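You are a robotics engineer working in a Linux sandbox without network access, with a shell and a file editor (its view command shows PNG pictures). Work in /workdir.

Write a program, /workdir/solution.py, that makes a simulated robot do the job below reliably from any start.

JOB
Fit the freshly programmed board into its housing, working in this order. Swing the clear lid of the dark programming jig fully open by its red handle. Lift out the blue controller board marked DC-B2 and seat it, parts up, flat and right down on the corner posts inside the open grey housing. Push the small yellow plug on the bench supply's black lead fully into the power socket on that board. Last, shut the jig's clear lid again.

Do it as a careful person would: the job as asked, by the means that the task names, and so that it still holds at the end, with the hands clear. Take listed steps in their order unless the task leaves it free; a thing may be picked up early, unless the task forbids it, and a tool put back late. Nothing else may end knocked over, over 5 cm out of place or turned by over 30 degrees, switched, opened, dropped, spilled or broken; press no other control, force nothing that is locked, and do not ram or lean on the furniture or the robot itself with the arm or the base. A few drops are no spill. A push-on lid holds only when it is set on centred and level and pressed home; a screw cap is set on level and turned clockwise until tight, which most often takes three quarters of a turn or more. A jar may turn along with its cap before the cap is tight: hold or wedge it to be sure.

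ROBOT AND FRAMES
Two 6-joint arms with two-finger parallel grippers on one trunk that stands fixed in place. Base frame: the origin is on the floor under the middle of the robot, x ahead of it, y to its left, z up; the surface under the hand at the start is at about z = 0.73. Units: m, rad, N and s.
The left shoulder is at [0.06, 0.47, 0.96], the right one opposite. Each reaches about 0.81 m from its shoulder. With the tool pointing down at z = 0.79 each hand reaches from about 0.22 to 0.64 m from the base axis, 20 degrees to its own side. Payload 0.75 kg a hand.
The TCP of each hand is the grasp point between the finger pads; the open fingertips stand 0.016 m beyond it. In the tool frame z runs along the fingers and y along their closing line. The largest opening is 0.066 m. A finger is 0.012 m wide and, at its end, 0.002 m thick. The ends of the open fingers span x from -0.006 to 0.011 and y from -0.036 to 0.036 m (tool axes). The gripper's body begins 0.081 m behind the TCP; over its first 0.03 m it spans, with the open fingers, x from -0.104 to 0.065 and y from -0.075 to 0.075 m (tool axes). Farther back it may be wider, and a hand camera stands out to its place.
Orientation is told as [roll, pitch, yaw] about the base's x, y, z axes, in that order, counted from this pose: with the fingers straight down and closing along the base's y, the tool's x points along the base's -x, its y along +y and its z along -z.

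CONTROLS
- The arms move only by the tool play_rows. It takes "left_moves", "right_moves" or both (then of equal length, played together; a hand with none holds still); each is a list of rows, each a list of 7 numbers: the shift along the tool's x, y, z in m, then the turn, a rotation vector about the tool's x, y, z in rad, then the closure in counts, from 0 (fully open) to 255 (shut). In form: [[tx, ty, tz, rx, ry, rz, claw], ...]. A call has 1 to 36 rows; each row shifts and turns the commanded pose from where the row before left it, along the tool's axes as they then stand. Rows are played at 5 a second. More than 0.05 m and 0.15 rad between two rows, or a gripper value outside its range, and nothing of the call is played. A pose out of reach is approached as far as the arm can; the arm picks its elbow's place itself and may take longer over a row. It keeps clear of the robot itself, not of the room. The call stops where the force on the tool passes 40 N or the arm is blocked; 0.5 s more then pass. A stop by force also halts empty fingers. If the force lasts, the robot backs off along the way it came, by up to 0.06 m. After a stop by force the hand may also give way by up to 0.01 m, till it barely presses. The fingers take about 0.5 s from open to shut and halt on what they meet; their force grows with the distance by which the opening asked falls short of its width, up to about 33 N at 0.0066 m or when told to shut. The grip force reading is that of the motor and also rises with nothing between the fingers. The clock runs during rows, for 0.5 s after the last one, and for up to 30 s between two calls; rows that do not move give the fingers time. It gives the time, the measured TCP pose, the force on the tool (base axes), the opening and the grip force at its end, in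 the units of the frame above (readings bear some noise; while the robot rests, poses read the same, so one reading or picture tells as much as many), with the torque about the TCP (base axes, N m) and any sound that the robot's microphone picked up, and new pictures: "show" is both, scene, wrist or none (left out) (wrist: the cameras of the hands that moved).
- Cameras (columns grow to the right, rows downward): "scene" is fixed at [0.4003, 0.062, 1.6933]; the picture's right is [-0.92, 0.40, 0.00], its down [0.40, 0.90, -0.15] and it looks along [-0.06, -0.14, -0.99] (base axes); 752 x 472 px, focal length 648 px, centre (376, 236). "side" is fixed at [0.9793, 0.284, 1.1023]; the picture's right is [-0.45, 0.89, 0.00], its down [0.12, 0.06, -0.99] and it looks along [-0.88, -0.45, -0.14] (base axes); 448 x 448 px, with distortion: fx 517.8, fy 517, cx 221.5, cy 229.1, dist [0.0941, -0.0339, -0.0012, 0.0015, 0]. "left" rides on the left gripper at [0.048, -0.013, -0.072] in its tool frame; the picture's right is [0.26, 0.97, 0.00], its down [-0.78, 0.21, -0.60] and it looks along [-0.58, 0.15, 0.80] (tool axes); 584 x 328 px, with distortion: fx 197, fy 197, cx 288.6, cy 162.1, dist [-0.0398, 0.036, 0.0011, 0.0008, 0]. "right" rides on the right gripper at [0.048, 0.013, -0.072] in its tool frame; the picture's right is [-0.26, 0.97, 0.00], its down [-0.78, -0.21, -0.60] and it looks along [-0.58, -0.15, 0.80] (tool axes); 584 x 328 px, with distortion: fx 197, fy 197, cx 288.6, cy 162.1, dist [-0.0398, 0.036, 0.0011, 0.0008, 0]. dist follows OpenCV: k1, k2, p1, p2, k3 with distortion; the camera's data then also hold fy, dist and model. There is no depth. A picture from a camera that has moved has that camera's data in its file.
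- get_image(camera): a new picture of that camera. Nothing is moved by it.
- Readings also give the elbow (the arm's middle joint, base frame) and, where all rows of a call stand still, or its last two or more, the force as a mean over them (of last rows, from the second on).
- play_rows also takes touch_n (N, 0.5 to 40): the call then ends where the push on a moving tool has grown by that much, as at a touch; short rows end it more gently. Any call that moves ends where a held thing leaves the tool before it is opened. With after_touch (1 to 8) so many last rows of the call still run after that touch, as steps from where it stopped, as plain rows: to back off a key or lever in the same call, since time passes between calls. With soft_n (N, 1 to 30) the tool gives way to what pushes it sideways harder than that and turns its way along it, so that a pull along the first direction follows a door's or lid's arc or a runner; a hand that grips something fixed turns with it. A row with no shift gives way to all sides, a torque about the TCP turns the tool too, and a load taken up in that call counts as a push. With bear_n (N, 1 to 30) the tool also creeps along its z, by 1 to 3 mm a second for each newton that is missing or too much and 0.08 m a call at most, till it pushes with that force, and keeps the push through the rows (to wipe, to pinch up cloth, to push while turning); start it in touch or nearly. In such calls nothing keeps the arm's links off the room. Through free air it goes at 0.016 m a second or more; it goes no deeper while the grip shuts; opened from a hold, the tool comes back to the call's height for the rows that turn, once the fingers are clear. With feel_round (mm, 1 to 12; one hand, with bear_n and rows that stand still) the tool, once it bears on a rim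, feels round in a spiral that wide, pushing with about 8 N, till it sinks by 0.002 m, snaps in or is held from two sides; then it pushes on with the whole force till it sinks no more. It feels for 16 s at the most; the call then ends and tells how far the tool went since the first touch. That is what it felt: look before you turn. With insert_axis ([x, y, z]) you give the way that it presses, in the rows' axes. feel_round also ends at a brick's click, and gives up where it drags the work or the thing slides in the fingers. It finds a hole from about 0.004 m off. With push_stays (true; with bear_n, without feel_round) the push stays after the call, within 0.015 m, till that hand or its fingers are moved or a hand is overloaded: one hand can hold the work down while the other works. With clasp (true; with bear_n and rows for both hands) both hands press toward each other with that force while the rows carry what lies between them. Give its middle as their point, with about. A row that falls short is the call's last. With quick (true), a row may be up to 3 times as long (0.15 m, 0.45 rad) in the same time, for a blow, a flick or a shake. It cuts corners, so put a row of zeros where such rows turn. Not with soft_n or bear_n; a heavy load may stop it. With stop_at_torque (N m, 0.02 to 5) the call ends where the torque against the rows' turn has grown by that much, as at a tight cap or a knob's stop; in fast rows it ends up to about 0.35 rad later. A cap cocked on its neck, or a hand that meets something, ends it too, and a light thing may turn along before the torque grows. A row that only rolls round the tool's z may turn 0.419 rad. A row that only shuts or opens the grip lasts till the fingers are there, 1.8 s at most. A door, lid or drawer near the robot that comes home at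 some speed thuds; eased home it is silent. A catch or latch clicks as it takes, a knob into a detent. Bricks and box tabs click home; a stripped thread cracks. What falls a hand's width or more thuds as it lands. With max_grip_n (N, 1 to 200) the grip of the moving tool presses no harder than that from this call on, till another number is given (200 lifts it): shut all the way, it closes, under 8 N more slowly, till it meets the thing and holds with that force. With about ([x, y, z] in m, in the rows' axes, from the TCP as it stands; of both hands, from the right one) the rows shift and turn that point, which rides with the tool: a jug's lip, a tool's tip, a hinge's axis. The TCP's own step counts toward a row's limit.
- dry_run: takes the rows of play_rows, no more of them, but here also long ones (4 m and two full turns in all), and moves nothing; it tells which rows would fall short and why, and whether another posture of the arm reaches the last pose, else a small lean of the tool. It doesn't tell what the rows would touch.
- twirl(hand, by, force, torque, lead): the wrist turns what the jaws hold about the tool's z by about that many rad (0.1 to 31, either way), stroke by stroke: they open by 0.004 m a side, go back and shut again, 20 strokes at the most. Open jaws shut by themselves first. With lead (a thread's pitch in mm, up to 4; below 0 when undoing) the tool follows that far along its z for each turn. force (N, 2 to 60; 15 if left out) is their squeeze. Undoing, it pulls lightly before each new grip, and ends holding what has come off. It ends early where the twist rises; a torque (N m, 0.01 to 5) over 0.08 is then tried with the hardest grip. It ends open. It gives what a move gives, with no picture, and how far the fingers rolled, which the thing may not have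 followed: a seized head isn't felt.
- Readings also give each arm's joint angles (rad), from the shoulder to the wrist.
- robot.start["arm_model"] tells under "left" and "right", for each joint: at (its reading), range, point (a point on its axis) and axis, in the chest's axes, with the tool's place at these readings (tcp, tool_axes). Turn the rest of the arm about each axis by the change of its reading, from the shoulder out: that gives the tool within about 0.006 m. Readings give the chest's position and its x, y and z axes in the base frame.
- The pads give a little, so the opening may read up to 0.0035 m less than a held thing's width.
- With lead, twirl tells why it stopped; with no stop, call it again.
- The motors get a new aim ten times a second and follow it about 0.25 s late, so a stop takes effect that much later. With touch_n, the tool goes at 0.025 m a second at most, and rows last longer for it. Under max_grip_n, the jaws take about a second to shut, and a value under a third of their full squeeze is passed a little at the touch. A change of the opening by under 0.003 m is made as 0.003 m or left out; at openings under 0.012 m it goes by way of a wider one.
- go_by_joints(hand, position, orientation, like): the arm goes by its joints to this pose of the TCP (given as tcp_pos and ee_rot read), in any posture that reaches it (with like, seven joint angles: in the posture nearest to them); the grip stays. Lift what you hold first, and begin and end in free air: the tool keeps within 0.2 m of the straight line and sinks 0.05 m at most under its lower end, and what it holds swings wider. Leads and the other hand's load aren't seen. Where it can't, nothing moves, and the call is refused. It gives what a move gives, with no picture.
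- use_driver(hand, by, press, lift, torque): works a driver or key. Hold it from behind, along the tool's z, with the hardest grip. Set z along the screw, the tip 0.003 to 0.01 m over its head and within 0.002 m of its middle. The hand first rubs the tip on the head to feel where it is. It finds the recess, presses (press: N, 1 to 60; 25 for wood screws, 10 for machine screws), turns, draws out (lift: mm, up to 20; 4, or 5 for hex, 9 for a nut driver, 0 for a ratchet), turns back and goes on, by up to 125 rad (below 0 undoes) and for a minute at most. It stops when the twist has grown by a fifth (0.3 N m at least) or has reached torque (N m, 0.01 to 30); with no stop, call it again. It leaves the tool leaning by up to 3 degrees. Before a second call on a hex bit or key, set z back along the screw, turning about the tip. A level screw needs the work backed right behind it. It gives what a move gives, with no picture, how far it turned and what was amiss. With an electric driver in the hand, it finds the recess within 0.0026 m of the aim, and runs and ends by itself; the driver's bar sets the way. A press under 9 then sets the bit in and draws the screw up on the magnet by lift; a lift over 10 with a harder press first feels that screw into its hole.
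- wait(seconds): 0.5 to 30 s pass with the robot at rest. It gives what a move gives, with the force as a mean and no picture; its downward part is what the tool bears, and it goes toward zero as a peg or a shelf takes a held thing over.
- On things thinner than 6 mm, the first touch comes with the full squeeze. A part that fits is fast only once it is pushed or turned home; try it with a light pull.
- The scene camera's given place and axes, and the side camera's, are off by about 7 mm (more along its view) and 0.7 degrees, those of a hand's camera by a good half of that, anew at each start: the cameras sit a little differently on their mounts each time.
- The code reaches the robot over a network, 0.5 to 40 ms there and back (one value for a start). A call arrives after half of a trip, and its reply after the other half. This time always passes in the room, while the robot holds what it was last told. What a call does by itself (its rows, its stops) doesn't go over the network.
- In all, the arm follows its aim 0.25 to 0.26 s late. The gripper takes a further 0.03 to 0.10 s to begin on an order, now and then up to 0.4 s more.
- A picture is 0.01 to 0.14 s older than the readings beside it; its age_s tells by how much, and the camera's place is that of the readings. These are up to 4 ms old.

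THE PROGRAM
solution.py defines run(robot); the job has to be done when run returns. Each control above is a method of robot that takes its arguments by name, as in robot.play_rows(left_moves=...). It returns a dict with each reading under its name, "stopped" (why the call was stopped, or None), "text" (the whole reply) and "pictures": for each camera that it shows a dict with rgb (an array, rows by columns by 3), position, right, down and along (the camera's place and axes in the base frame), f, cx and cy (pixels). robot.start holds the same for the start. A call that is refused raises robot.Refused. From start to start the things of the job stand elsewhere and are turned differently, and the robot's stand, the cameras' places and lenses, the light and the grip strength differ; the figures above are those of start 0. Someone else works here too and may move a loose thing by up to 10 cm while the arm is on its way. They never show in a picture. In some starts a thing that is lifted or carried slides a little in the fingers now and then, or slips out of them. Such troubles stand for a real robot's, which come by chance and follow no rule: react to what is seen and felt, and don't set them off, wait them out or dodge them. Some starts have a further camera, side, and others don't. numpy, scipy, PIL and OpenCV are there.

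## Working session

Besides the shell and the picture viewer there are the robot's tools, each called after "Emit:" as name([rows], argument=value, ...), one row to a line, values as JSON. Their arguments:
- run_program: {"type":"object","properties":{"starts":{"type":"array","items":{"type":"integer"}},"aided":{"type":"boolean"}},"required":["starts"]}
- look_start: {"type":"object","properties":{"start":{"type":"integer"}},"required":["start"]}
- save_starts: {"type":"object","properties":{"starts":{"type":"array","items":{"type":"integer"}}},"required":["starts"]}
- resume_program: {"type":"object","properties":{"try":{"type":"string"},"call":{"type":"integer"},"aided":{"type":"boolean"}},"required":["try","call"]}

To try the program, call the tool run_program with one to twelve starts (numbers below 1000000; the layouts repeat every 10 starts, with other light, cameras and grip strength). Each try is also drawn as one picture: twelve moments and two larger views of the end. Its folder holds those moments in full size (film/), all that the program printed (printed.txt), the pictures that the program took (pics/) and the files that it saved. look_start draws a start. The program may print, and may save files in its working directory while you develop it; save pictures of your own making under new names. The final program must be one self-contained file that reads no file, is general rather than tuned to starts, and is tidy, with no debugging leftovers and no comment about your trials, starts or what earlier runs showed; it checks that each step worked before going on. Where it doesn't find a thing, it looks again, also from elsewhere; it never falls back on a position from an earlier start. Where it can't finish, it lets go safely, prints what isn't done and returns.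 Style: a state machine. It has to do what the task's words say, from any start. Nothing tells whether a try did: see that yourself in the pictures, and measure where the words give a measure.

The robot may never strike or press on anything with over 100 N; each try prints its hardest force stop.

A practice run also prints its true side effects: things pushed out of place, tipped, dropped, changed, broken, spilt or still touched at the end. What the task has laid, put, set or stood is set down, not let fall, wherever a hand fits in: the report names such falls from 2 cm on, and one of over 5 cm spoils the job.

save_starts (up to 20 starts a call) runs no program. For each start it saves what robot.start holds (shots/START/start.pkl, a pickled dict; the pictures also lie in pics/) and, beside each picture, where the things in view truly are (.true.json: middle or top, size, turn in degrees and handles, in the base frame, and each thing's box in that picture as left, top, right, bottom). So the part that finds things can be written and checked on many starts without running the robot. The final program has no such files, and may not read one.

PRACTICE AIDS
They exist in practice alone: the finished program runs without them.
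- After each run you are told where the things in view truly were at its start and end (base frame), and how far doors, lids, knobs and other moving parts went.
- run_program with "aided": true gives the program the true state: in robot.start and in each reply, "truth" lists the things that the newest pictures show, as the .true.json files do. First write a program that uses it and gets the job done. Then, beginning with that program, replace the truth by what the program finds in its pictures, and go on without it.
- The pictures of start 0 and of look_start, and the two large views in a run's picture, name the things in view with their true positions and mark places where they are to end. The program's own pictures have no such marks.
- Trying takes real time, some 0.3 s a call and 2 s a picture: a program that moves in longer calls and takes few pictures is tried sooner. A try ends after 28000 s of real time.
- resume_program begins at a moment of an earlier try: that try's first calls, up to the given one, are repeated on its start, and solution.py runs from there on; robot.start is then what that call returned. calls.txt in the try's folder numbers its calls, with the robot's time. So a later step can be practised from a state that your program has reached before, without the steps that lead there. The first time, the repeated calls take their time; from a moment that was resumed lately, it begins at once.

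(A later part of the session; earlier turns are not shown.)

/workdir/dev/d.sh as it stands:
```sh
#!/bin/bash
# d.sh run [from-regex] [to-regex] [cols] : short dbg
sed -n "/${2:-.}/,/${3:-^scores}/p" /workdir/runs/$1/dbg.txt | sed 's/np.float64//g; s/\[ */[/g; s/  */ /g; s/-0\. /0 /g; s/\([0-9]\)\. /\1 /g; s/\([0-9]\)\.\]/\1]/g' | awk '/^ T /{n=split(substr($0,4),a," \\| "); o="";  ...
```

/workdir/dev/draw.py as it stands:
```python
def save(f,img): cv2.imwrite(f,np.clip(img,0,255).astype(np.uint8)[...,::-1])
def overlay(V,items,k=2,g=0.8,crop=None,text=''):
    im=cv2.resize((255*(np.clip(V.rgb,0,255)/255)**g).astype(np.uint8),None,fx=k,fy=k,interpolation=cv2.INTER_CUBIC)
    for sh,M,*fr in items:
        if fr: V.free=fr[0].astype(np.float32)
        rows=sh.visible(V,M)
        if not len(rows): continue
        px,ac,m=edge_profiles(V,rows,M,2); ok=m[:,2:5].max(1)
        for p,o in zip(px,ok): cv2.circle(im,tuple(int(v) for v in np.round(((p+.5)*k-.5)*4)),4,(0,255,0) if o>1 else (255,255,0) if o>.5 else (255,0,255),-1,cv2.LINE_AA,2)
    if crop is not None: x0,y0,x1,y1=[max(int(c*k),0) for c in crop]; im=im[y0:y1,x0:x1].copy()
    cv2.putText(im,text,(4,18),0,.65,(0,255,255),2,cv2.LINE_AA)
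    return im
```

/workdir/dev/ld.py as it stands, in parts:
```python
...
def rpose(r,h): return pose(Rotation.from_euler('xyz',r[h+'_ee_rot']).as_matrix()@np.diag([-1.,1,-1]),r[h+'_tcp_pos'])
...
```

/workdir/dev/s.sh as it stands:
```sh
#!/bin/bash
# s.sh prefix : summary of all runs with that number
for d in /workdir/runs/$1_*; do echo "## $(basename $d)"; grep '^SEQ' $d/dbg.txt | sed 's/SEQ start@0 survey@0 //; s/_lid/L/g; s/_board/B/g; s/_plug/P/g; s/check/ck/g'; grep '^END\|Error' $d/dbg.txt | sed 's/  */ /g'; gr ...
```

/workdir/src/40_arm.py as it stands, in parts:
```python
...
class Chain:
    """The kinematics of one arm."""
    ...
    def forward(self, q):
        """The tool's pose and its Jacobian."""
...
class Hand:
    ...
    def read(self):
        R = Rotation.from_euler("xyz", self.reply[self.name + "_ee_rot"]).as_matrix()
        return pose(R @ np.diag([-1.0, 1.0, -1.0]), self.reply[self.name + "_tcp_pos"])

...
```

```bash
cd /workdir; dev/s.sh 021 | cut -c1-330; for s in 33 35 36 41; do echo "# $s"; dev/d.sh 021_start$s '== take_plug' '== shut_lid' 120 | grep -E 'choice|plugerr|sits|F\[0 0 -0.5' ; done
```

```text
## 021_start33
openL@4 ck_open@38 takeB@44 seatB@60 seatB@63 findB@66 takeB@71 seatB@86 ckB@104 findP@109 takeP@111 aimP@130 pushP@147 ckP@156 shutL@162 ck_shut@185 finish@188
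END board [0. 1.4 1. ] t 0 plug [-0.3 0.6 25. ] t 0 done 4 1116s
63 (left hand): the held thing left the tool;152 'snap';182 'click';

## 021_start35
openL@4 ck_open@40 takeB@46 seatB@63 ckB@86 findP@91 takeP@93 aimP@113 pushP@131 ckP@136 shutL@142 ck_shut@164 finish@167
END board [-2.1 -0.7 1. ] t 0 plug [ 0.4 0.4 25. ] t 0 done 4 1012s
132 'snap';160 'click';

## 021_start36
openL@4 ck_open@55 takeB@61 seatB@81 ckB@104 findP@109 takeP@111 aimP@130 pushP@147 ckP@152 shutL@158 ck_shut@182 finish@185
END board [-0.7 -0.7 1. ] t 0 plug [-0.3 0.1 25. ] t 0 done 4 1089s
34 (right hand): 40 N ;36 (right hand): 40 N ;38 (right hand): 40 N ;40 (right hand): 40 N ;42 (right hand): 40 N ;44 (right hand): 40 N ;47 (right hand): 40 N ;148 'snap';179 'click';

## 021_start41
openL@4 ck_open@40 takeB@46 seatB@62 ckB@85 findP@90 takeP@92 aimP@110 pushP@129 ckP@134 shutL@140 ck_shut@163 finish@166
END board [-0.7 -0.7 1. ] t 0 plug [-0.3 -0.3 25. ] t 0 done 4 1025s
130 'snap';160 'click';

# 33
 choice [(37.98382443121906), 5] 0.00 0.0s
 choice [-20] 0.00 0.0s
 choice [(-93.8851579189108), 25, 0.22] 0.00 0.1s
 plugerr [-1.2 -1.2 0.5] foot [-3.7 1.5 35 ] tilt 2/3 held [-1.3 0 3.5]
 plugerr [0 -1.3 0.4] foot [1.2 -1.5 13.9] tilt 0/3 held [-0.2 -0.1 3 ]
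 plugerr [-0.3 -1.1 -0.8] foot [-1 1.7 5.8] tilt 2/2 held [-0.2 -0.2 2.4]
 plugerr [0.5 -1.7 -0.8] foot [0.2 -1.5 4.8] tilt 3/4 held [0.5 -0.2 2.4]
147 r at [358.9 -137.4 780.3] miss [-0.5 0.2 -3.4] 0.5 F[0 0 -0.5] read [-4.7 -6 8.5] w12.4
 sits [0.6 -1.8 0.9] zmax 1.7 xymax 1.8 2
# 35
 choice [(58.24185415638844), 30] 0.00 1.0s
 choice [10] 0.01 0.0s
 choice [(-71.22762019670893), 25, 0.2] 0.09 0.1s
 plugerr [-1.4 -1.1 0.6] foot [-4.8 2.7 38.2] tilt 2/10 held [-2.6 0 3.8]
 plugerr [-1.1 -0.1 0.3] foot [1.9 2.1 14.9] tilt 1/8 held [-1.6 -0.2 3.4]
 plugerr [-0.8 -0.3 0.7] foot [0 1.3 5.2] tilt 2/6 held [-2.4 -0.4 3.5]
 plugerr [-1.7 -0.1 0.9] foot [-1.3 0.6 5.6] tilt 4/8 held [-2.8 -0.1 4.4]
131 r at [420 -64.4 780.5] miss [-0.8 -1 -4.8] 0.4 F[0 0 -0.5] read [-3.9 -5.5 9.9] w12.1
 sits [2.4 0.8 1.3] zmax 1.9 xymax 2.4 2
# 36
 choice [(44.63116674215313), 24] 0.02 0.0s
 choice [0] 0.00 0.0s
 choice [(-83.60458781340861), 25, 0.22] 0.00 0.1s
 plugerr [-1.9 0.4 2.1] foot [-2 2.9 31.4] tilt 5/1 held [-3.7 0.2 2.6]
 plugerr [-1.1 -0.5 1 ] foot [-0.4 -2.1 12.6] tilt 3/4 held [-2.6 0.1 1.8]
 plugerr [-1.4 -0.3 1 ] foot [0.2 1.4 5.5] tilt 2/2 held [-3 0.1 1.7]
 plugerr [-1.1 -0.6 0.6] foot [0.5 -1.5 5.2] tilt 2/4 held [-2.6 0 1.7]
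147 r at [482.1 -99 785 ] miss [0.3 -1.1 -5.6] 0.3 F[0 0 -0.5] read [1 0.9 8 ] w12.6
 sits [1.3 0.8 0.5] zmax 0.6 xymax 1.5 2
# 41
 choice [(85.62959040333944), 24] 0.01 0.0s
 choice [10] 0.00 0.0s
 choice [(-85.16550779014781), 42, 0.22] 0.00 0.2s
 plugerr [-1.8 -1.8 1.4] foot [-4.8 4.2 35.8] tilt 6/5 held [-4.7 0 2.3]
 plugerr [-0.1 -1.5 0.3] foot [1.8 -1.2 12.8] tilt 1/2 held [-3.9 0 1.5]
 plugerr [-1.2 -1.4 0.3] foot [-0.4 0.2 6.8] tilt 1/2 held [-4.1 0 1.7]
 plugerr [-0.4 -2.2 0.4] foot [0 0.1 4.9] tilt 2/2 held [-3.6 -0.1 1.5]
129 r at [432.3 -60.7 782.2] miss [0 0.1 -4.4] 0.3 F[0 0 -0.5] read [-6.5 -9.1 8.7] w12.2
 sits [1.3 1.2 0.6] zmax 1.2 xymax 1.4 2
```

```bash
cd /workdir && dev/d.sh 021_start36 '== open_lid' '== check_open' 125 | sed -n '2,3p;22,80p' | grep -v '^ !'; dev/d.sh 021_start33 '== aim_plug' '== push_plug' 125 | grep -v plugerr | sed 's/agree \(.\).*twist/\1 tw/'
```

```text
 choice ['right', 1, 52] 2.12 1.0s
 choice [-100, 60] 5.73 0.2s
22 r at [513.4 65.4 872.6] miss [0.3 -0.4 0.3] 0.3 F[0 0 4] read [-0.3 -1.5 -13.7] w9.2
23 r at [513.5 65.4 872.8] miss [0.2 -0.4 0.1] 0.7 F[0 0 5.5] read [8.7 12.3 -15.1] w9.2
24 r at [513.9 65.5 873.2] miss [-0.2 -0.5 -0.3] 0.7 F[0 0 7] read [-0.6 -1.9 -18.7] w9.2
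25 r at [514.6 66.1 874.6] miss [-0.9 -1.1 -1.7] 0.9 F[0 0 8.5] read [-3.4 -6.6 -15.2] w9.2
26 r at [517.3 67 882 ] miss [-3.6 -2 -9.1] 1.8 F[0 0 10] read [3.7 2.4 -15.7] w9.2
27 r at [519.4 67.7 885.6] miss [-5.7 -2.7 -12.7] 2.3 F[0 0 11.5] read [3 0.5 -18.5] w9.2
28 r at [521.5 61.6 911.8] miss [10.1 -6.1 9.2] 1.2 F[0.4 -0.4 0.8] read [-1.6 9.1 -7.7] w8.8
29 r at [532.8 49.6 941.3] miss [5.8 -5.1 3.3] 1.2 F[0.5 -0.5 0.7] read [-1.5 8.4 -8.5] w8.8
30 r at [549.8 33 964.4] miss [5.4 -5.8 4 ] 2.4 F[0.6 -0.6 0.5] read [3 13.8 -6.7] w8.8
31 r at [572.5 10.6 980.8] miss [3.6 -3.9 3.3] 2.4 F[0.7 -0.7 0.3] read [-21.9 -8.4 0.3] w8.8
32 r at [597 -13.9 987.7] miss [4.1 -4.1 3.4] 2.2 F[0.7 -0.7 0.1] read [-18.4 -2.4 0.5] w9.2
33 r at [626.2 -43.1 984 ] miss [-0.2 0.2 4.2] 2.5 F[0.7 -0.7 -0.1] read [-2.1 3.8 3.6] w9.9
34 r at [628.1 -44.8 983.6] miss [15.3 -15.5 -5.1] 1.6 F[0.7 -0.7 -0.3] read [21.3 5.8 4.3] w9.5
35 l at [535 104.9 822.8] miss [0.3 -0.2 -0.1] 2.0 F[0 0 -8] read [-3 1.4 15.9] w0.0
36 r at [628.4 -44.8 983.8] miss [15.4 -15.2 -5.3] 3.3 F[0.7 -0.7 -0.3] read [3.8 -1.2 2 ] w9.5
37 l at [534.9 107.2 822.6] miss [0.5 -2.3 0.1] 2.0 F[0 0 -8] read [-2.1 0.9 16.5] w0.0
38 r at [629.5 -44.8 983.8] miss [14.3 -15.1 -5.3] 3.8 F[0.7 -0.7 -0.3] read [19.3 5.4 3.5] w9.5
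39 l at [535.1 108.4 822.9] miss [0.3 -1.2 -0.5] 2.1 F[0 0 -8] read [8.6 -5.6 13.6] w0.0
40 r at [630.2 -44.7 983.8] miss [14.3 -14.7 -5.1] 2.9 F[0.7 -0.7 -0.3] read [21.3 6.6 3.4] w9.5
41 l at [535 109.2 822.7] miss [-0.1 -0.9 0 ] 2.3 F[0 0 -8] read [0.3 1.3 17.2] w0.0
42 r at [632 -44.3 985.4] miss [12.9 -14.7 -6.6] 3.5 F[0.7 -0.7 -0.3] read [20.6 7.2 3.4] w9.5
43 l at [535.9 111.6 823 ] miss [-0.5 -2.4 -0.4] 1.9 F[0 0 -8] read [1 -1.4 16.4] w0.0
44 r at [633.9 -44.3 984.3] miss [11.9 -14 -5.1] 2.7 F[0.7 -0.7 -0.3] read [21.3 7.2 3.6] w9.5
45 l at [536.7 113.9 822.7] miss [-0.4 -2.2 0.2] 2.1 F[0 0 -8] read [-5.3 2.8 17.6] w0.0
46 r at [638 -43.5 948.8] miss [9 -13.8 30.8] 3.1 F[0.7 -0.7 -0.3] read [13 16.8 -8.6] w9.5
47 r at [641.7 -52 988 ] miss [0.4 4.4 -40.9] 2.3 F[0.7 -0.7 -0.3] read [10.2 2.8 0.8] w9.5
48 l at [524.9 129.3 774.2] miss [6.2 -8.2 23.4] 3.8 F[0 0 -8] read [-0.6 -0.8 3.3] w0.0
49 r at [645.6 -57.9 986.5] miss [2.6 -0.8 -1.2] 1.8 F[0.7 -0.7 -0.3] read [16.8 12.8 -12 ] w9.5
50 r at [650.8 -62.1 997.7] miss [0.1 -1.1 -13.7] 2.2 F[0.7 -0.7 -0.3] read [24 14.9 2.9] w9.5
52 r grip (0.034,) w34.0 1.3
53 r at [640 -121.5 1030.9] miss [0.2 0.9 5.7] 1.2 w33.7
54 l grip (0,) w0.0 25.7
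55 l at [500 167.5 826.3] miss [-1 -0.3 -1 ] 0.7 w0.0
== check_open 55 lid 95
== aim_plug 130 lid 95
 choice [-20] 0.00 0.0s
131 r at [359.1 -139.7 816.2] miss [-0.3 2 1.1] 0.4 w12.6
 choice [(-93.8851579189108), 25, 0.22] 0.00 0.1s
132 l at [377.2 5.1 870.8] miss [2.7 0.5 0 ] 0.9 w66.0
 T | brd 340,-155,747 y-135 t0 | hou 339,-156,746 y-135 t0 | jig 456,-3,788 y-135 t0 | lid 94.7 | plg 360,-136,806 y179 t3
 r tw [-1.1 -2.4 -0.7] shift [-4.6 -4.8 0.1]
 l tw [-1.5 -2.6 0.5] shift [-10.7 -4.6 4.3]
135 r at [360.6 -137.6 793.1] miss [-0.7 -0.5 -0.3] 0.1 w12.4
 T | plg 365,-134,785 y-174 t3
 r tw [-0.9 -2.4 -0.6] shift [-4.3 -4.7 0.2]
 l tw [-1.4 -2.8 -0.6] shift [-9 -6.3 4.6]
138 r at [360.1 -136.9 785.4] miss [-1.2 -0.6 -0.1] 0.5 w12.4
139 r at [358.1 -137.2 785.8] miss [0.8 -0.3 -0.5] 0.2 w12.4
 T | plg 362,-134,778 y-174 t2
 r tw [-1 -2.5 -0.6] shift [-4.6 -4.7 0.1]
 l tw [-1.3 -2.8 -0.4] shift [-10.1 -6.4 4 ]
142 r at [358.1 -136.8 784.3] miss [0.7 -0.6 0.7] 0.1 w12.4
143 r at [358.1 -137.9 784.7] miss [0.7 0.5 0.3] 0.5 w12.4
 T | plg 363,-134,777 y-173 t4
 r tw [-0.8 -2.7 -0.7] shift [-4.4 -4.5 0.1]
 l tw [-1.5 -2.7 -0.7] shift [-9.1 -6.9 3.2]
146 r at [358.5 -137.5 784.8] miss [-0.1 0.3 0.1] 0.4 w12.4
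147 r at [358.9 -137.4 780.3] miss [-0.5 0.2 -3.4] 0.5 F[0 0 -0.5] read [-4.7 -6 8.5] w12.4
== push_plug 147 lid 95
```

```bash
cd /workdir && python3 - <<'E'
exec(open('dev/ld.py').read())
np.set_printoptions(precision=2)
for run,ns in (('021_start36',(22,29,31,32,33,34,38,44,45,46,47,48,49,50)),('021_start35',(22,31,33,34,35)),('020_start2',(33,34,35,36))):
    d=pickle.load(open(f'runs/{run}/log.pkl','rb')); C=Chain(d['start'],'right')
    for n,k,kw,r in d['log']:
        if n in ns and k!='get_image':
            T=rpose(r,'right'); q=np.array(r['right_joint angles'])[C.used]; J=C.forward(q)[1]
            st=np.linalg.norm(T[:3,3]-.2*T[:3,2]-C.shoulder); W=np.linalg.inv(J.T)[:3]
            print(n,k[:4],list(kw)[0][0],q,f'st {st:.3f}','N/Nm',np.linalg.norm(W,axis=0).round(0),str(r['stopped'])[11:18],str(r['stopped'])[118:220] if n in(34,47) else '', 'OOR' if 'out of reach' in r['text'] else '')
    print(np.linalg.norm(C.points[4]-C.tip[:3,3]),np.linalg.norm(C.points[2]-C.points[1]),np.linalg.norm(C.points[4]-C.points[2]))
E
```

```text
22 play r [ 0.9   0.86  1.15 -0.46  0.27  0.48] st 0.538 N/Nm [2. 4. 7. 8. 4. 9.]   
29 play r [ 0.78  0.75  1.13  0.45  0.35 -0.22] st 0.541 N/Nm [2. 4. 7. 6. 4. 7.]   
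31 play r [ 0.62  0.76  1.02  0.89  0.6  -0.37] st 0.554 N/Nm [2. 4. 8. 5. 3. 7.]   
32 play r [ 0.53  0.81  0.94  1.01  0.73 -0.35] st 0.565 N/Nm [2. 5. 9. 5. 3. 6.]   
33 play r [ 0.45  0.9   0.81  1.1   0.86 -0.27] st 0.577 N/Nm [ 2.  6. 11.  4.  3.  7.]   
34 play r [ 0.43  0.95  0.74  1.14  0.93 -0.24] st 0.583 N/Nm [ 2.  6. 12.  4.  3.  7.] row 7 ( the commanded pose is now the measured one 
38 play r [ 0.42  0.98  0.68  1.14  0.97 -0.21] st 0.589 N/Nm [ 2.  7. 14.  4.  3.  8.] row 5 (  
44 play r [ 0.4   1.08  0.51  1.15  1.06 -0.13] st 0.598 N/Nm [ 2. 11. 21.  6.  5. 11.] row 6 (  
45 play l [ 0.4   1.08  0.51  1.15  1.06 -0.13] st 0.598 N/Nm [ 2. 11. 21.  6.  5. 11.]   
46 play r [0.4  1.26 0.27 1.13 1.13 0.  ] st 0.605 N/Nm [ 2. 47. 96. 21. 21. 48.]   
47 play r [0.38 1.19 0.28 1.1  1.14 0.07] st 0.605 N/Nm [ 2. 39. 80. 17. 18. 40.] row 6 ( the commanded pose is now the measured one 
48 play l [0.38 1.18 0.31 1.12 1.13 0.05] st 0.605 N/Nm [ 2. 30. 60. 13. 13. 30.]   
49 play r [0.38 1.17 0.33 1.12 1.13 0.04] st 0.604 N/Nm [ 2. 25. 50. 11. 11. 25.]   
50 play r [0.36 1.15 0.35 1.15 1.1  0.03] st 0.604 N/Nm [ 2. 21. 43. 10.  9. 22.]   
0.199809234020853 0.3058151729394734 0.2999562801476242
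22 play r [ 0.99  0.9   1.01 -0.38  0.45  0.49] st 0.557 N/Nm [2. 5. 8. 4. 4. 5.]   
31 play r [ 0.7   0.78  0.95  0.75  0.66 -0.17] st 0.563 N/Nm [2. 5. 9. 5. 4. 6.]   
33 play r [ 0.52  0.88  0.81  1.06  0.89 -0.19] st 0.578 N/Nm [ 2.  6. 11.  4.  3.  7.]   
34 play r [ 0.48  0.93  0.75  1.12  0.95 -0.17] st 0.583 N/Nm [ 2.  6. 12.  4.  3.  7.]   
35 play r [ 0.48  0.94  0.73  1.15  0.97 -0.17] st 0.584 N/Nm [ 2.  6. 12.  4.  3.  7.]   
0.19971061564173295 0.30588863986751785 0.29999751665638835
33 play r [ 0.53  0.87  0.84  1.1   0.9  -0.17] st 0.574 N/Nm [ 2.  5. 10.  4.  3.  6.]   
34 play r [ 0.47  0.96  0.73  1.21  1.02 -0.13] st 0.584 N/Nm [ 2.  6. 13.  4.  3.  7.]   
35 play r [ 0.46  1.    0.68  1.24  1.07 -0.11] st 0.588 N/Nm [ 2.  7. 14.  4.  3.  8.] row 6 (  
36 play r [ 0.45  1.03  0.62  1.25  1.1  -0.09] st 0.592 N/Nm [ 2.  8. 16.  4.  3.  9.]   
0.19971361996619058 0.3058821505089828 0.29994767877081496
```

```bash
cd /workdir && wc -l src/* && cat src/10_geometry.py src/40_arm.py
```

```text
   90 src/10_geometry.py
  281 src/20_vision.py
  201 src/30_models.py
  247 src/40_arm.py
  695 src/50_job.py
 1514 total
"""Moves the programmed board from its jig into its housing, plugs the supply lead in and shuts the jig."""
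from collections import Counter

import cv2
import numpy as np
from scipy import ndimage
from scipy.spatial.transform import Rotation

DEG = np.pi / 180
EX, EY, UP = np.eye(3)
TABLE = 0.73


# ---------------------------------------------------------------- geometry

def unit(v):
    v = np.asarray(v, float)
    return v / np.maximum(np.linalg.norm(v, axis=-1, keepdims=True), 1e-12)


def turn(vector):
    return Rotation.from_rotvec(vector).as_matrix()


def turn_vector(matrix):
    return Rotation.from_matrix(matrix).as_rotvec()


def square(matrix):
    """The nearest true rotation."""
    return Rotation.from_matrix(matrix).as_matrix()


def pose(rotation, place):
    T = np.eye(4)
    T[:3, :3], T[:3, 3] = rotation, place
    return T


def inverse(T):
    return np.linalg.inv(T)


def carry(T, points):
    return np.asarray(points, float) @ T[:3, :3].T + T[:3, 3]


def shifted(T, offset):
    return pose(T[:3, :3], T[:3, 3] + offset)


def offset(T, step):
    """The pose moved along its own axes."""
    return pose(T[:3, :3], carry(T, step))


def swing(point, vector):
    """The motion that turns by a rotation vector about a point."""
    R = turn(vector)
    return pose(R, point - R @ np.asarray(point, float))


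def level(place, yaw):
    return pose(turn(UP * yaw), place)


def yaw_of(T):
    return np.arctan2(T[1, 0], T[0, 0])


def wrap(angle):
    return (angle + np.pi) % (2 * np.pi) - np.pi


def tool(place, heading, lean, roll=0.0):
    """Tool pose whose fingers lean from straight down toward a heading (degrees)."""
    R = turn(UP * heading * DEG) @ turn(EX * roll * DEG) @ turn(-EY * lean * DEG)
    return pose(R @ np.diag([-1.0, 1.0, -1.0]), place)


def between(A, B, step, angle):
    """Evenly spaced poses from A (left out) to B."""
    w, d = turn_vector(A[:3, :3].T @ B[:3, :3]), B[:3, 3] - A[:3, 3]
    n = max(1, int(np.ceil(max(np.linalg.norm(d) / step, np.linalg.norm(w) / angle))))
    return [pose(A[:3, :3] @ turn(w * k / n), A[:3, 3] + d * k / n) for k in range(1, n + 1)]


def grid(*axes):
    return np.stack(np.meshgrid(*axes, indexing="ij"), -1).reshape(-1, len(axes))


# ---------------------------------------------------------------- the arms

class Chain:
    """The kinematics of one arm."""

    def __init__(self, start, name):
        model = start["arm_model"][name]
        chest = pose(square(np.array(start["chest axes"]).T), start["chest position"])
        self.used = [0, 1, 3, 4, 5, 6]
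        self.zero = np.array(model["at"])[self.used]
        self.limits = np.array(model["range"])[self.used]
        self.points = carry(chest, np.array(model["point"])[self.used])
        self.axes = unit(np.array(model["axis"])[self.used]) @ chest[:3, :3].T
        self.tip = chest @ pose(square(np.array(model["tool_axes"]).T), model["tcp"])
        self.shoulder = self.points[1]

    def forward(self, q):
        """The tool's pose and its Jacobian."""
        T, points, axes = np.eye(4), [], []
        for point, axis, R in zip(self.points, self.axes, turn(self.axes * (q - self.zero)[:, None])):
            points.append(carry(T, point))
            axes.append(T[:3, :3] @ axis)
            T = T @ pose(R, point - R @ point)
        T = T @ self.tip
        return T, np.vstack([np.cross(axes, T[:3, 3] - np.array(points)).T, np.array(axes).T])

    def solve(self, T, q):
        """Joint angles near q for a pose, and by how much they miss it."""
        scale = np.array([1, 1, 1, 0.2, 0.2, 0.2])
        for _ in range(60):
            now, J = self.forward(q)
            miss = scale * np.r_[T[:3, 3] - now[:3, 3], turn_vector(T[:3, :3] @ now[:3, :3].T)]
            if np.linalg.norm(miss) < 3e-5:
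                break
            J = J * scale[:, None]
            step = np.linalg.solve(J.T @ J + 2e-5 * np.eye(6), J.T @ miss)
            q = np.clip(q + step * min(1, 0.3 / max(abs(step).max(), 1e-9)), *self.limits.T)
        return q, np.linalg.norm(miss)

    def strain(self, poses):
        """0 for poses that the arm holds at ease; it grows near the ends of its reach and ranges."""
        worst = 0.0
        for T in poses:
            q, miss = self.solve(T, self.zero)
            stretch = np.linalg.norm(T[:3, 3] - 0.2 * T[:3, 2] - self.shoulder)
            room = np.minimum(q - self.limits[:, 0], self.limits[:, 1] - q).min()
            worst = max(worst, 1000 * miss + max(0, (stretch - 0.56) / 0.02) ** 2
                        + max(0, (0.08 - room) / 0.04) + max(0, (0.5 - q[4]) / 0.15) ** 2)
        return worst


class Hand:
    """One arm with its gripper and camera.

    Poses are true ones: what the camera has shown of the readings' error is allowed for. The
    joints are soft and stick, so each is led by its friction band and by the load it is to bear.
    """

    # Small rolls make the robot solve for its joints anew, which it skips for a pose that is nearly met.
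    NUDGES = (0.03, -0.03, 0.03, -0.03, 0.014, -0.014, 0.014, 0)
    STIFFNESS = np.array([50.0, 130.0, 230.0, 10.4, 37.0, 10.4])
    WIDEST = 0.066

    def __init__(self, robot, name):
        self.robot, self.name, self.reply, self.other = robot, name, robot.start, None
        self.chain = Chain(robot.start, name)
        self.command, self.claw = self.read, 0
        self.friction = np.array([[0, -9, 2, 0, -3, 0], [2, 20, 4.5, 0.5, 1, 0.5]], float).T * 1e-3
        self.doubt = np.array([np.diag([0.005, 0.0005 + 0.1 * band]) ** 2 for band in self.friction[:, 1]])
        self.twist, self.shift, self.heard = np.eye(3), np.zeros(3), ""
        self.mount, self.mount_match = None, 0.0

    @property
    def read(self):
        R = Rotation.from_euler("xyz", self.reply[self.name + "_ee_rot"]).as_matrix()
        return pose(R @ np.diag([-1.0, 1.0, -1.0]), self.reply[self.name + "_tcp_pos"])

    @property
    def pose(self):
        return pose(self.twist @ self.read[:3, :3], self.read[:3, 3] + self.shift)

    @property
    def place(self):
        return self.pose[:3, 3]

    @property
    def heading(self):
        return np.arctan2(-self.pose[0, 1], self.pose[1, 1]) / DEG

    @property
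    def joints(self):
        return self.chain.solve(self.read, np.array(self.reply[self.name + "_joint angles"])[self.chain.used])[0]

    @property
    def opening(self):
        return self.reply[self.name + "_width"]

    @property
    def holds(self):
        return self.claw == 255 and self.opening > 0.004

    def as_read(self, T):
        return pose(self.twist.T @ T[:3, :3], T[:3, 3] - self.shift)

    def body(self, T):
        """Points on the fingers, the gripper and the forearm with the tool at a pose."""
        forearm = np.linspace(carry(T, (0, 0, -0.2)), self.chain.shoulder + 0.2 * UP, 10)
        return np.vstack([carry(T, finger_cloud([self.opening])), carry(T, GRIPPER_CLOUD), forearm])

    def call(self, control, **arguments):
        """After a stop, the commanded poses of both hands are the measured ones."""
        reply = control(**arguments)
        self.heard += str(reply.get("heard", ""))
        for hand in (self, self.other):
            hand.reply = reply
            if reply["stopped"]:
                hand.command = hand.read

    def play(self, commands):
        """Sends these commanded poses as rows. Returns False if the call was stopped."""
        path = [self.command]
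        for T in commands:
            path += between(path[-1], T, 0.048, 0.145)
        for first in range(1, len(path), 36):
            steps = [inverse(A) @ B for A, B in zip(path[first - 1:], path[first:first + 36])]
            rows = [[*map(float, D[:3, 3]), *map(float, turn_vector(D[:3, :3])), self.claw] for D in steps]
            self.call(self.robot.play_rows, **{self.name + "_moves": rows})
            if self.reply["stopped"]:
                return False
            if "out of reach" in self.reply["text"]:
                self.command = self.read
                self.call(self.robot.go_by_joints, hand=self.name, position=self.reply[self.name + "_tcp_pos"],
                          orientation=self.reply[self.name + "_ee_rot"], like=self.reply[self.name + "_joint angles"])
                return False
            self.command = path[first + len(rows) - 1]
        return True

    def follow(self, poses, force=None, fine=False):
        """Goes through the poses: in free air, or against something with a force."""
        q = first = self.joints
        rest, way = q.copy(), np.zeros(6)
        aim = self.chain.solve(self.command, q)[0]
        sag, band = self.friction.T
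        aims = []
        for T in poses:
            q = self.chain.solve(self.as_read(T), q)[0]
            load = 0 if force is None else self.chain.forward(q)[1][:3].T @ force / self.STIFFNESS
            moves = (abs(q - rest) > 0.0004) | (force is not None)
            way = np.where(moves, np.clip((q - rest + load) / 0.0004, -1, 1), way)
            if not aims:
                aims.append(np.where(moves, rest + sag + load + 0.8 * way * band, aim))
            aim = np.where(moves, q + sag + load + way * band, aim)
            rest = np.where(moves, q, rest)
            aims.append(aim)
        aims += [aim + [0, 0, 0, 0, 0, roll] for roll in (self.NUDGES if fine else [0])]
        done = self.play([self.chain.forward(c)[0] for c in aims + [aim]])
        if done and force is None:
            self.learn(aim - self.joints, way, abs(self.joints - first).max(), 0.0012 if fine else 0.005)
        return done

    def learn(self, lags, ways, travel, noise):
        """A Kalman step on each joint's sag and friction band, from how far it stayed behind its aim."""
        for friction, doubt, lag, way in zip(self.friction, self.doubt, lags, ways):
            doubt[0, 0] += (0.0005 + 0.01 * travel) ** 2
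            if way:
                h = np.array([1, way])
                gain = doubt @ h / (h @ doubt @ h + (noise + 0.005 * travel) ** 2)
                friction += gain * np.clip(lag - h @ friction, -0.015, 0.015)
                doubt -= np.outer(gain, h @ doubt)
        self.friction = np.clip(self.friction, [-0.04, 0], [0.04, 0.03])

    def line(self, places, step):
        """Poses from here through these places to a last pose.

        The tool turns as if the joints turned evenly, so the wrist never has to straighten.
        """
        corners = np.array([self.place, *places[:-1], places[-1][:3, 3]])
        first, last = self.joints, self.chain.solve(self.as_read(places[-1]), self.chain.zero)[0]
        along = np.r_[0, np.cumsum(np.linalg.norm(np.diff(corners, axis=0), axis=1) + 1e-9)]
        count = int(max(along[-1] / step, abs(last - first).max() / 0.12)) + 1
        return [pose(self.twist @ self.chain.forward(first + share * (last - first))[0][:3, :3],
                     [np.interp(share * along[-1], along, axis) for axis in corners.T])
                for share in np.arange(1, count + 1) / count]

    def move(self, T, step=0.02, **options):
        return self.follow(self.line([T], step), **options)

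    def settle(self, T, within, tries=4):
        """Moves until the hand is that near to the pose."""
        for _ in range(tries):
            miss = inverse(self.pose) @ T
            if np.linalg.norm(miss[:3, 3]) < within and np.linalg.norm(turn_vector(miss[:3, :3])) < 12 * within:
                return
            self.move(T, 0.015, fine=True)

    def press(self, force):
        return self.follow([self.pose] * 2, -force * UP)

    def relax(self):
        """Takes the load off the joints where the hand stands."""
        self.play([self.chain.forward(self.joints + self.friction[:, 0])[0]] * 2)

    def grip(self, opening):
        claw = int(round(255 * (1 - opening / self.WIDEST)))
        if claw != self.claw:
            self.claw = claw
            self.play([self.command] * 5)

    def calibrate(self, picture):
        """Finds the camera's place on the hand from where it sees the fingertips."""
        view = View(picture)
        given = inverse(self.read) @ view.pose
        view.pose = np.eye(4)
        for reach in (20, 30, 12):
            M, match = track([view], finger_shape(self.opening), inverse(given), [0.005] * 3 + [0.004] * 3,
                             (reach, 14, 10, 6, 4, 3, 2))
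            if self.mount is None or match > self.mount_match:
                self.mount, self.mount_match = inverse(M), match

    def view(self):
        picture = self.robot.get_image(camera=self.name)["pictures"][self.name]
        if self.mount_match < 0.8 and self.opening > 0.06:
            self.calibrate(picture)
        view = View(picture)
        view.pose = self.pose @ self.mount
        for hull in finger_hulls(self.opening):
            view.cover(carry(self.pose, hull))
        return view

    def agree(self, view, seen, known):
        """Corrects the hand's pose, and with it the view's, by a thing whose pose is known.

        What is too much for an error of the hand is the thing's own move: returns its pose.
        """
        R = square(known[:3, :3] @ seen[:3, :3].T)
        if abs(yaw_of(R @ self.twist)) > 8 * DEG:
            R = turn(-UP * yaw_of(R)) @ R
        place = self.place + R @ (seen[:3, 3] - self.place)
        error = known[:3, 3] - place
        if np.linalg.norm((self.shift + error)[:2]) > 0.03:
            error[:2] = 0
        self.twist, self.shift = R @ self.twist, self.shift + error
        view.pose = self.pose @ self.mount
        return pose(R @ seen[:3, :3], place + error)
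```

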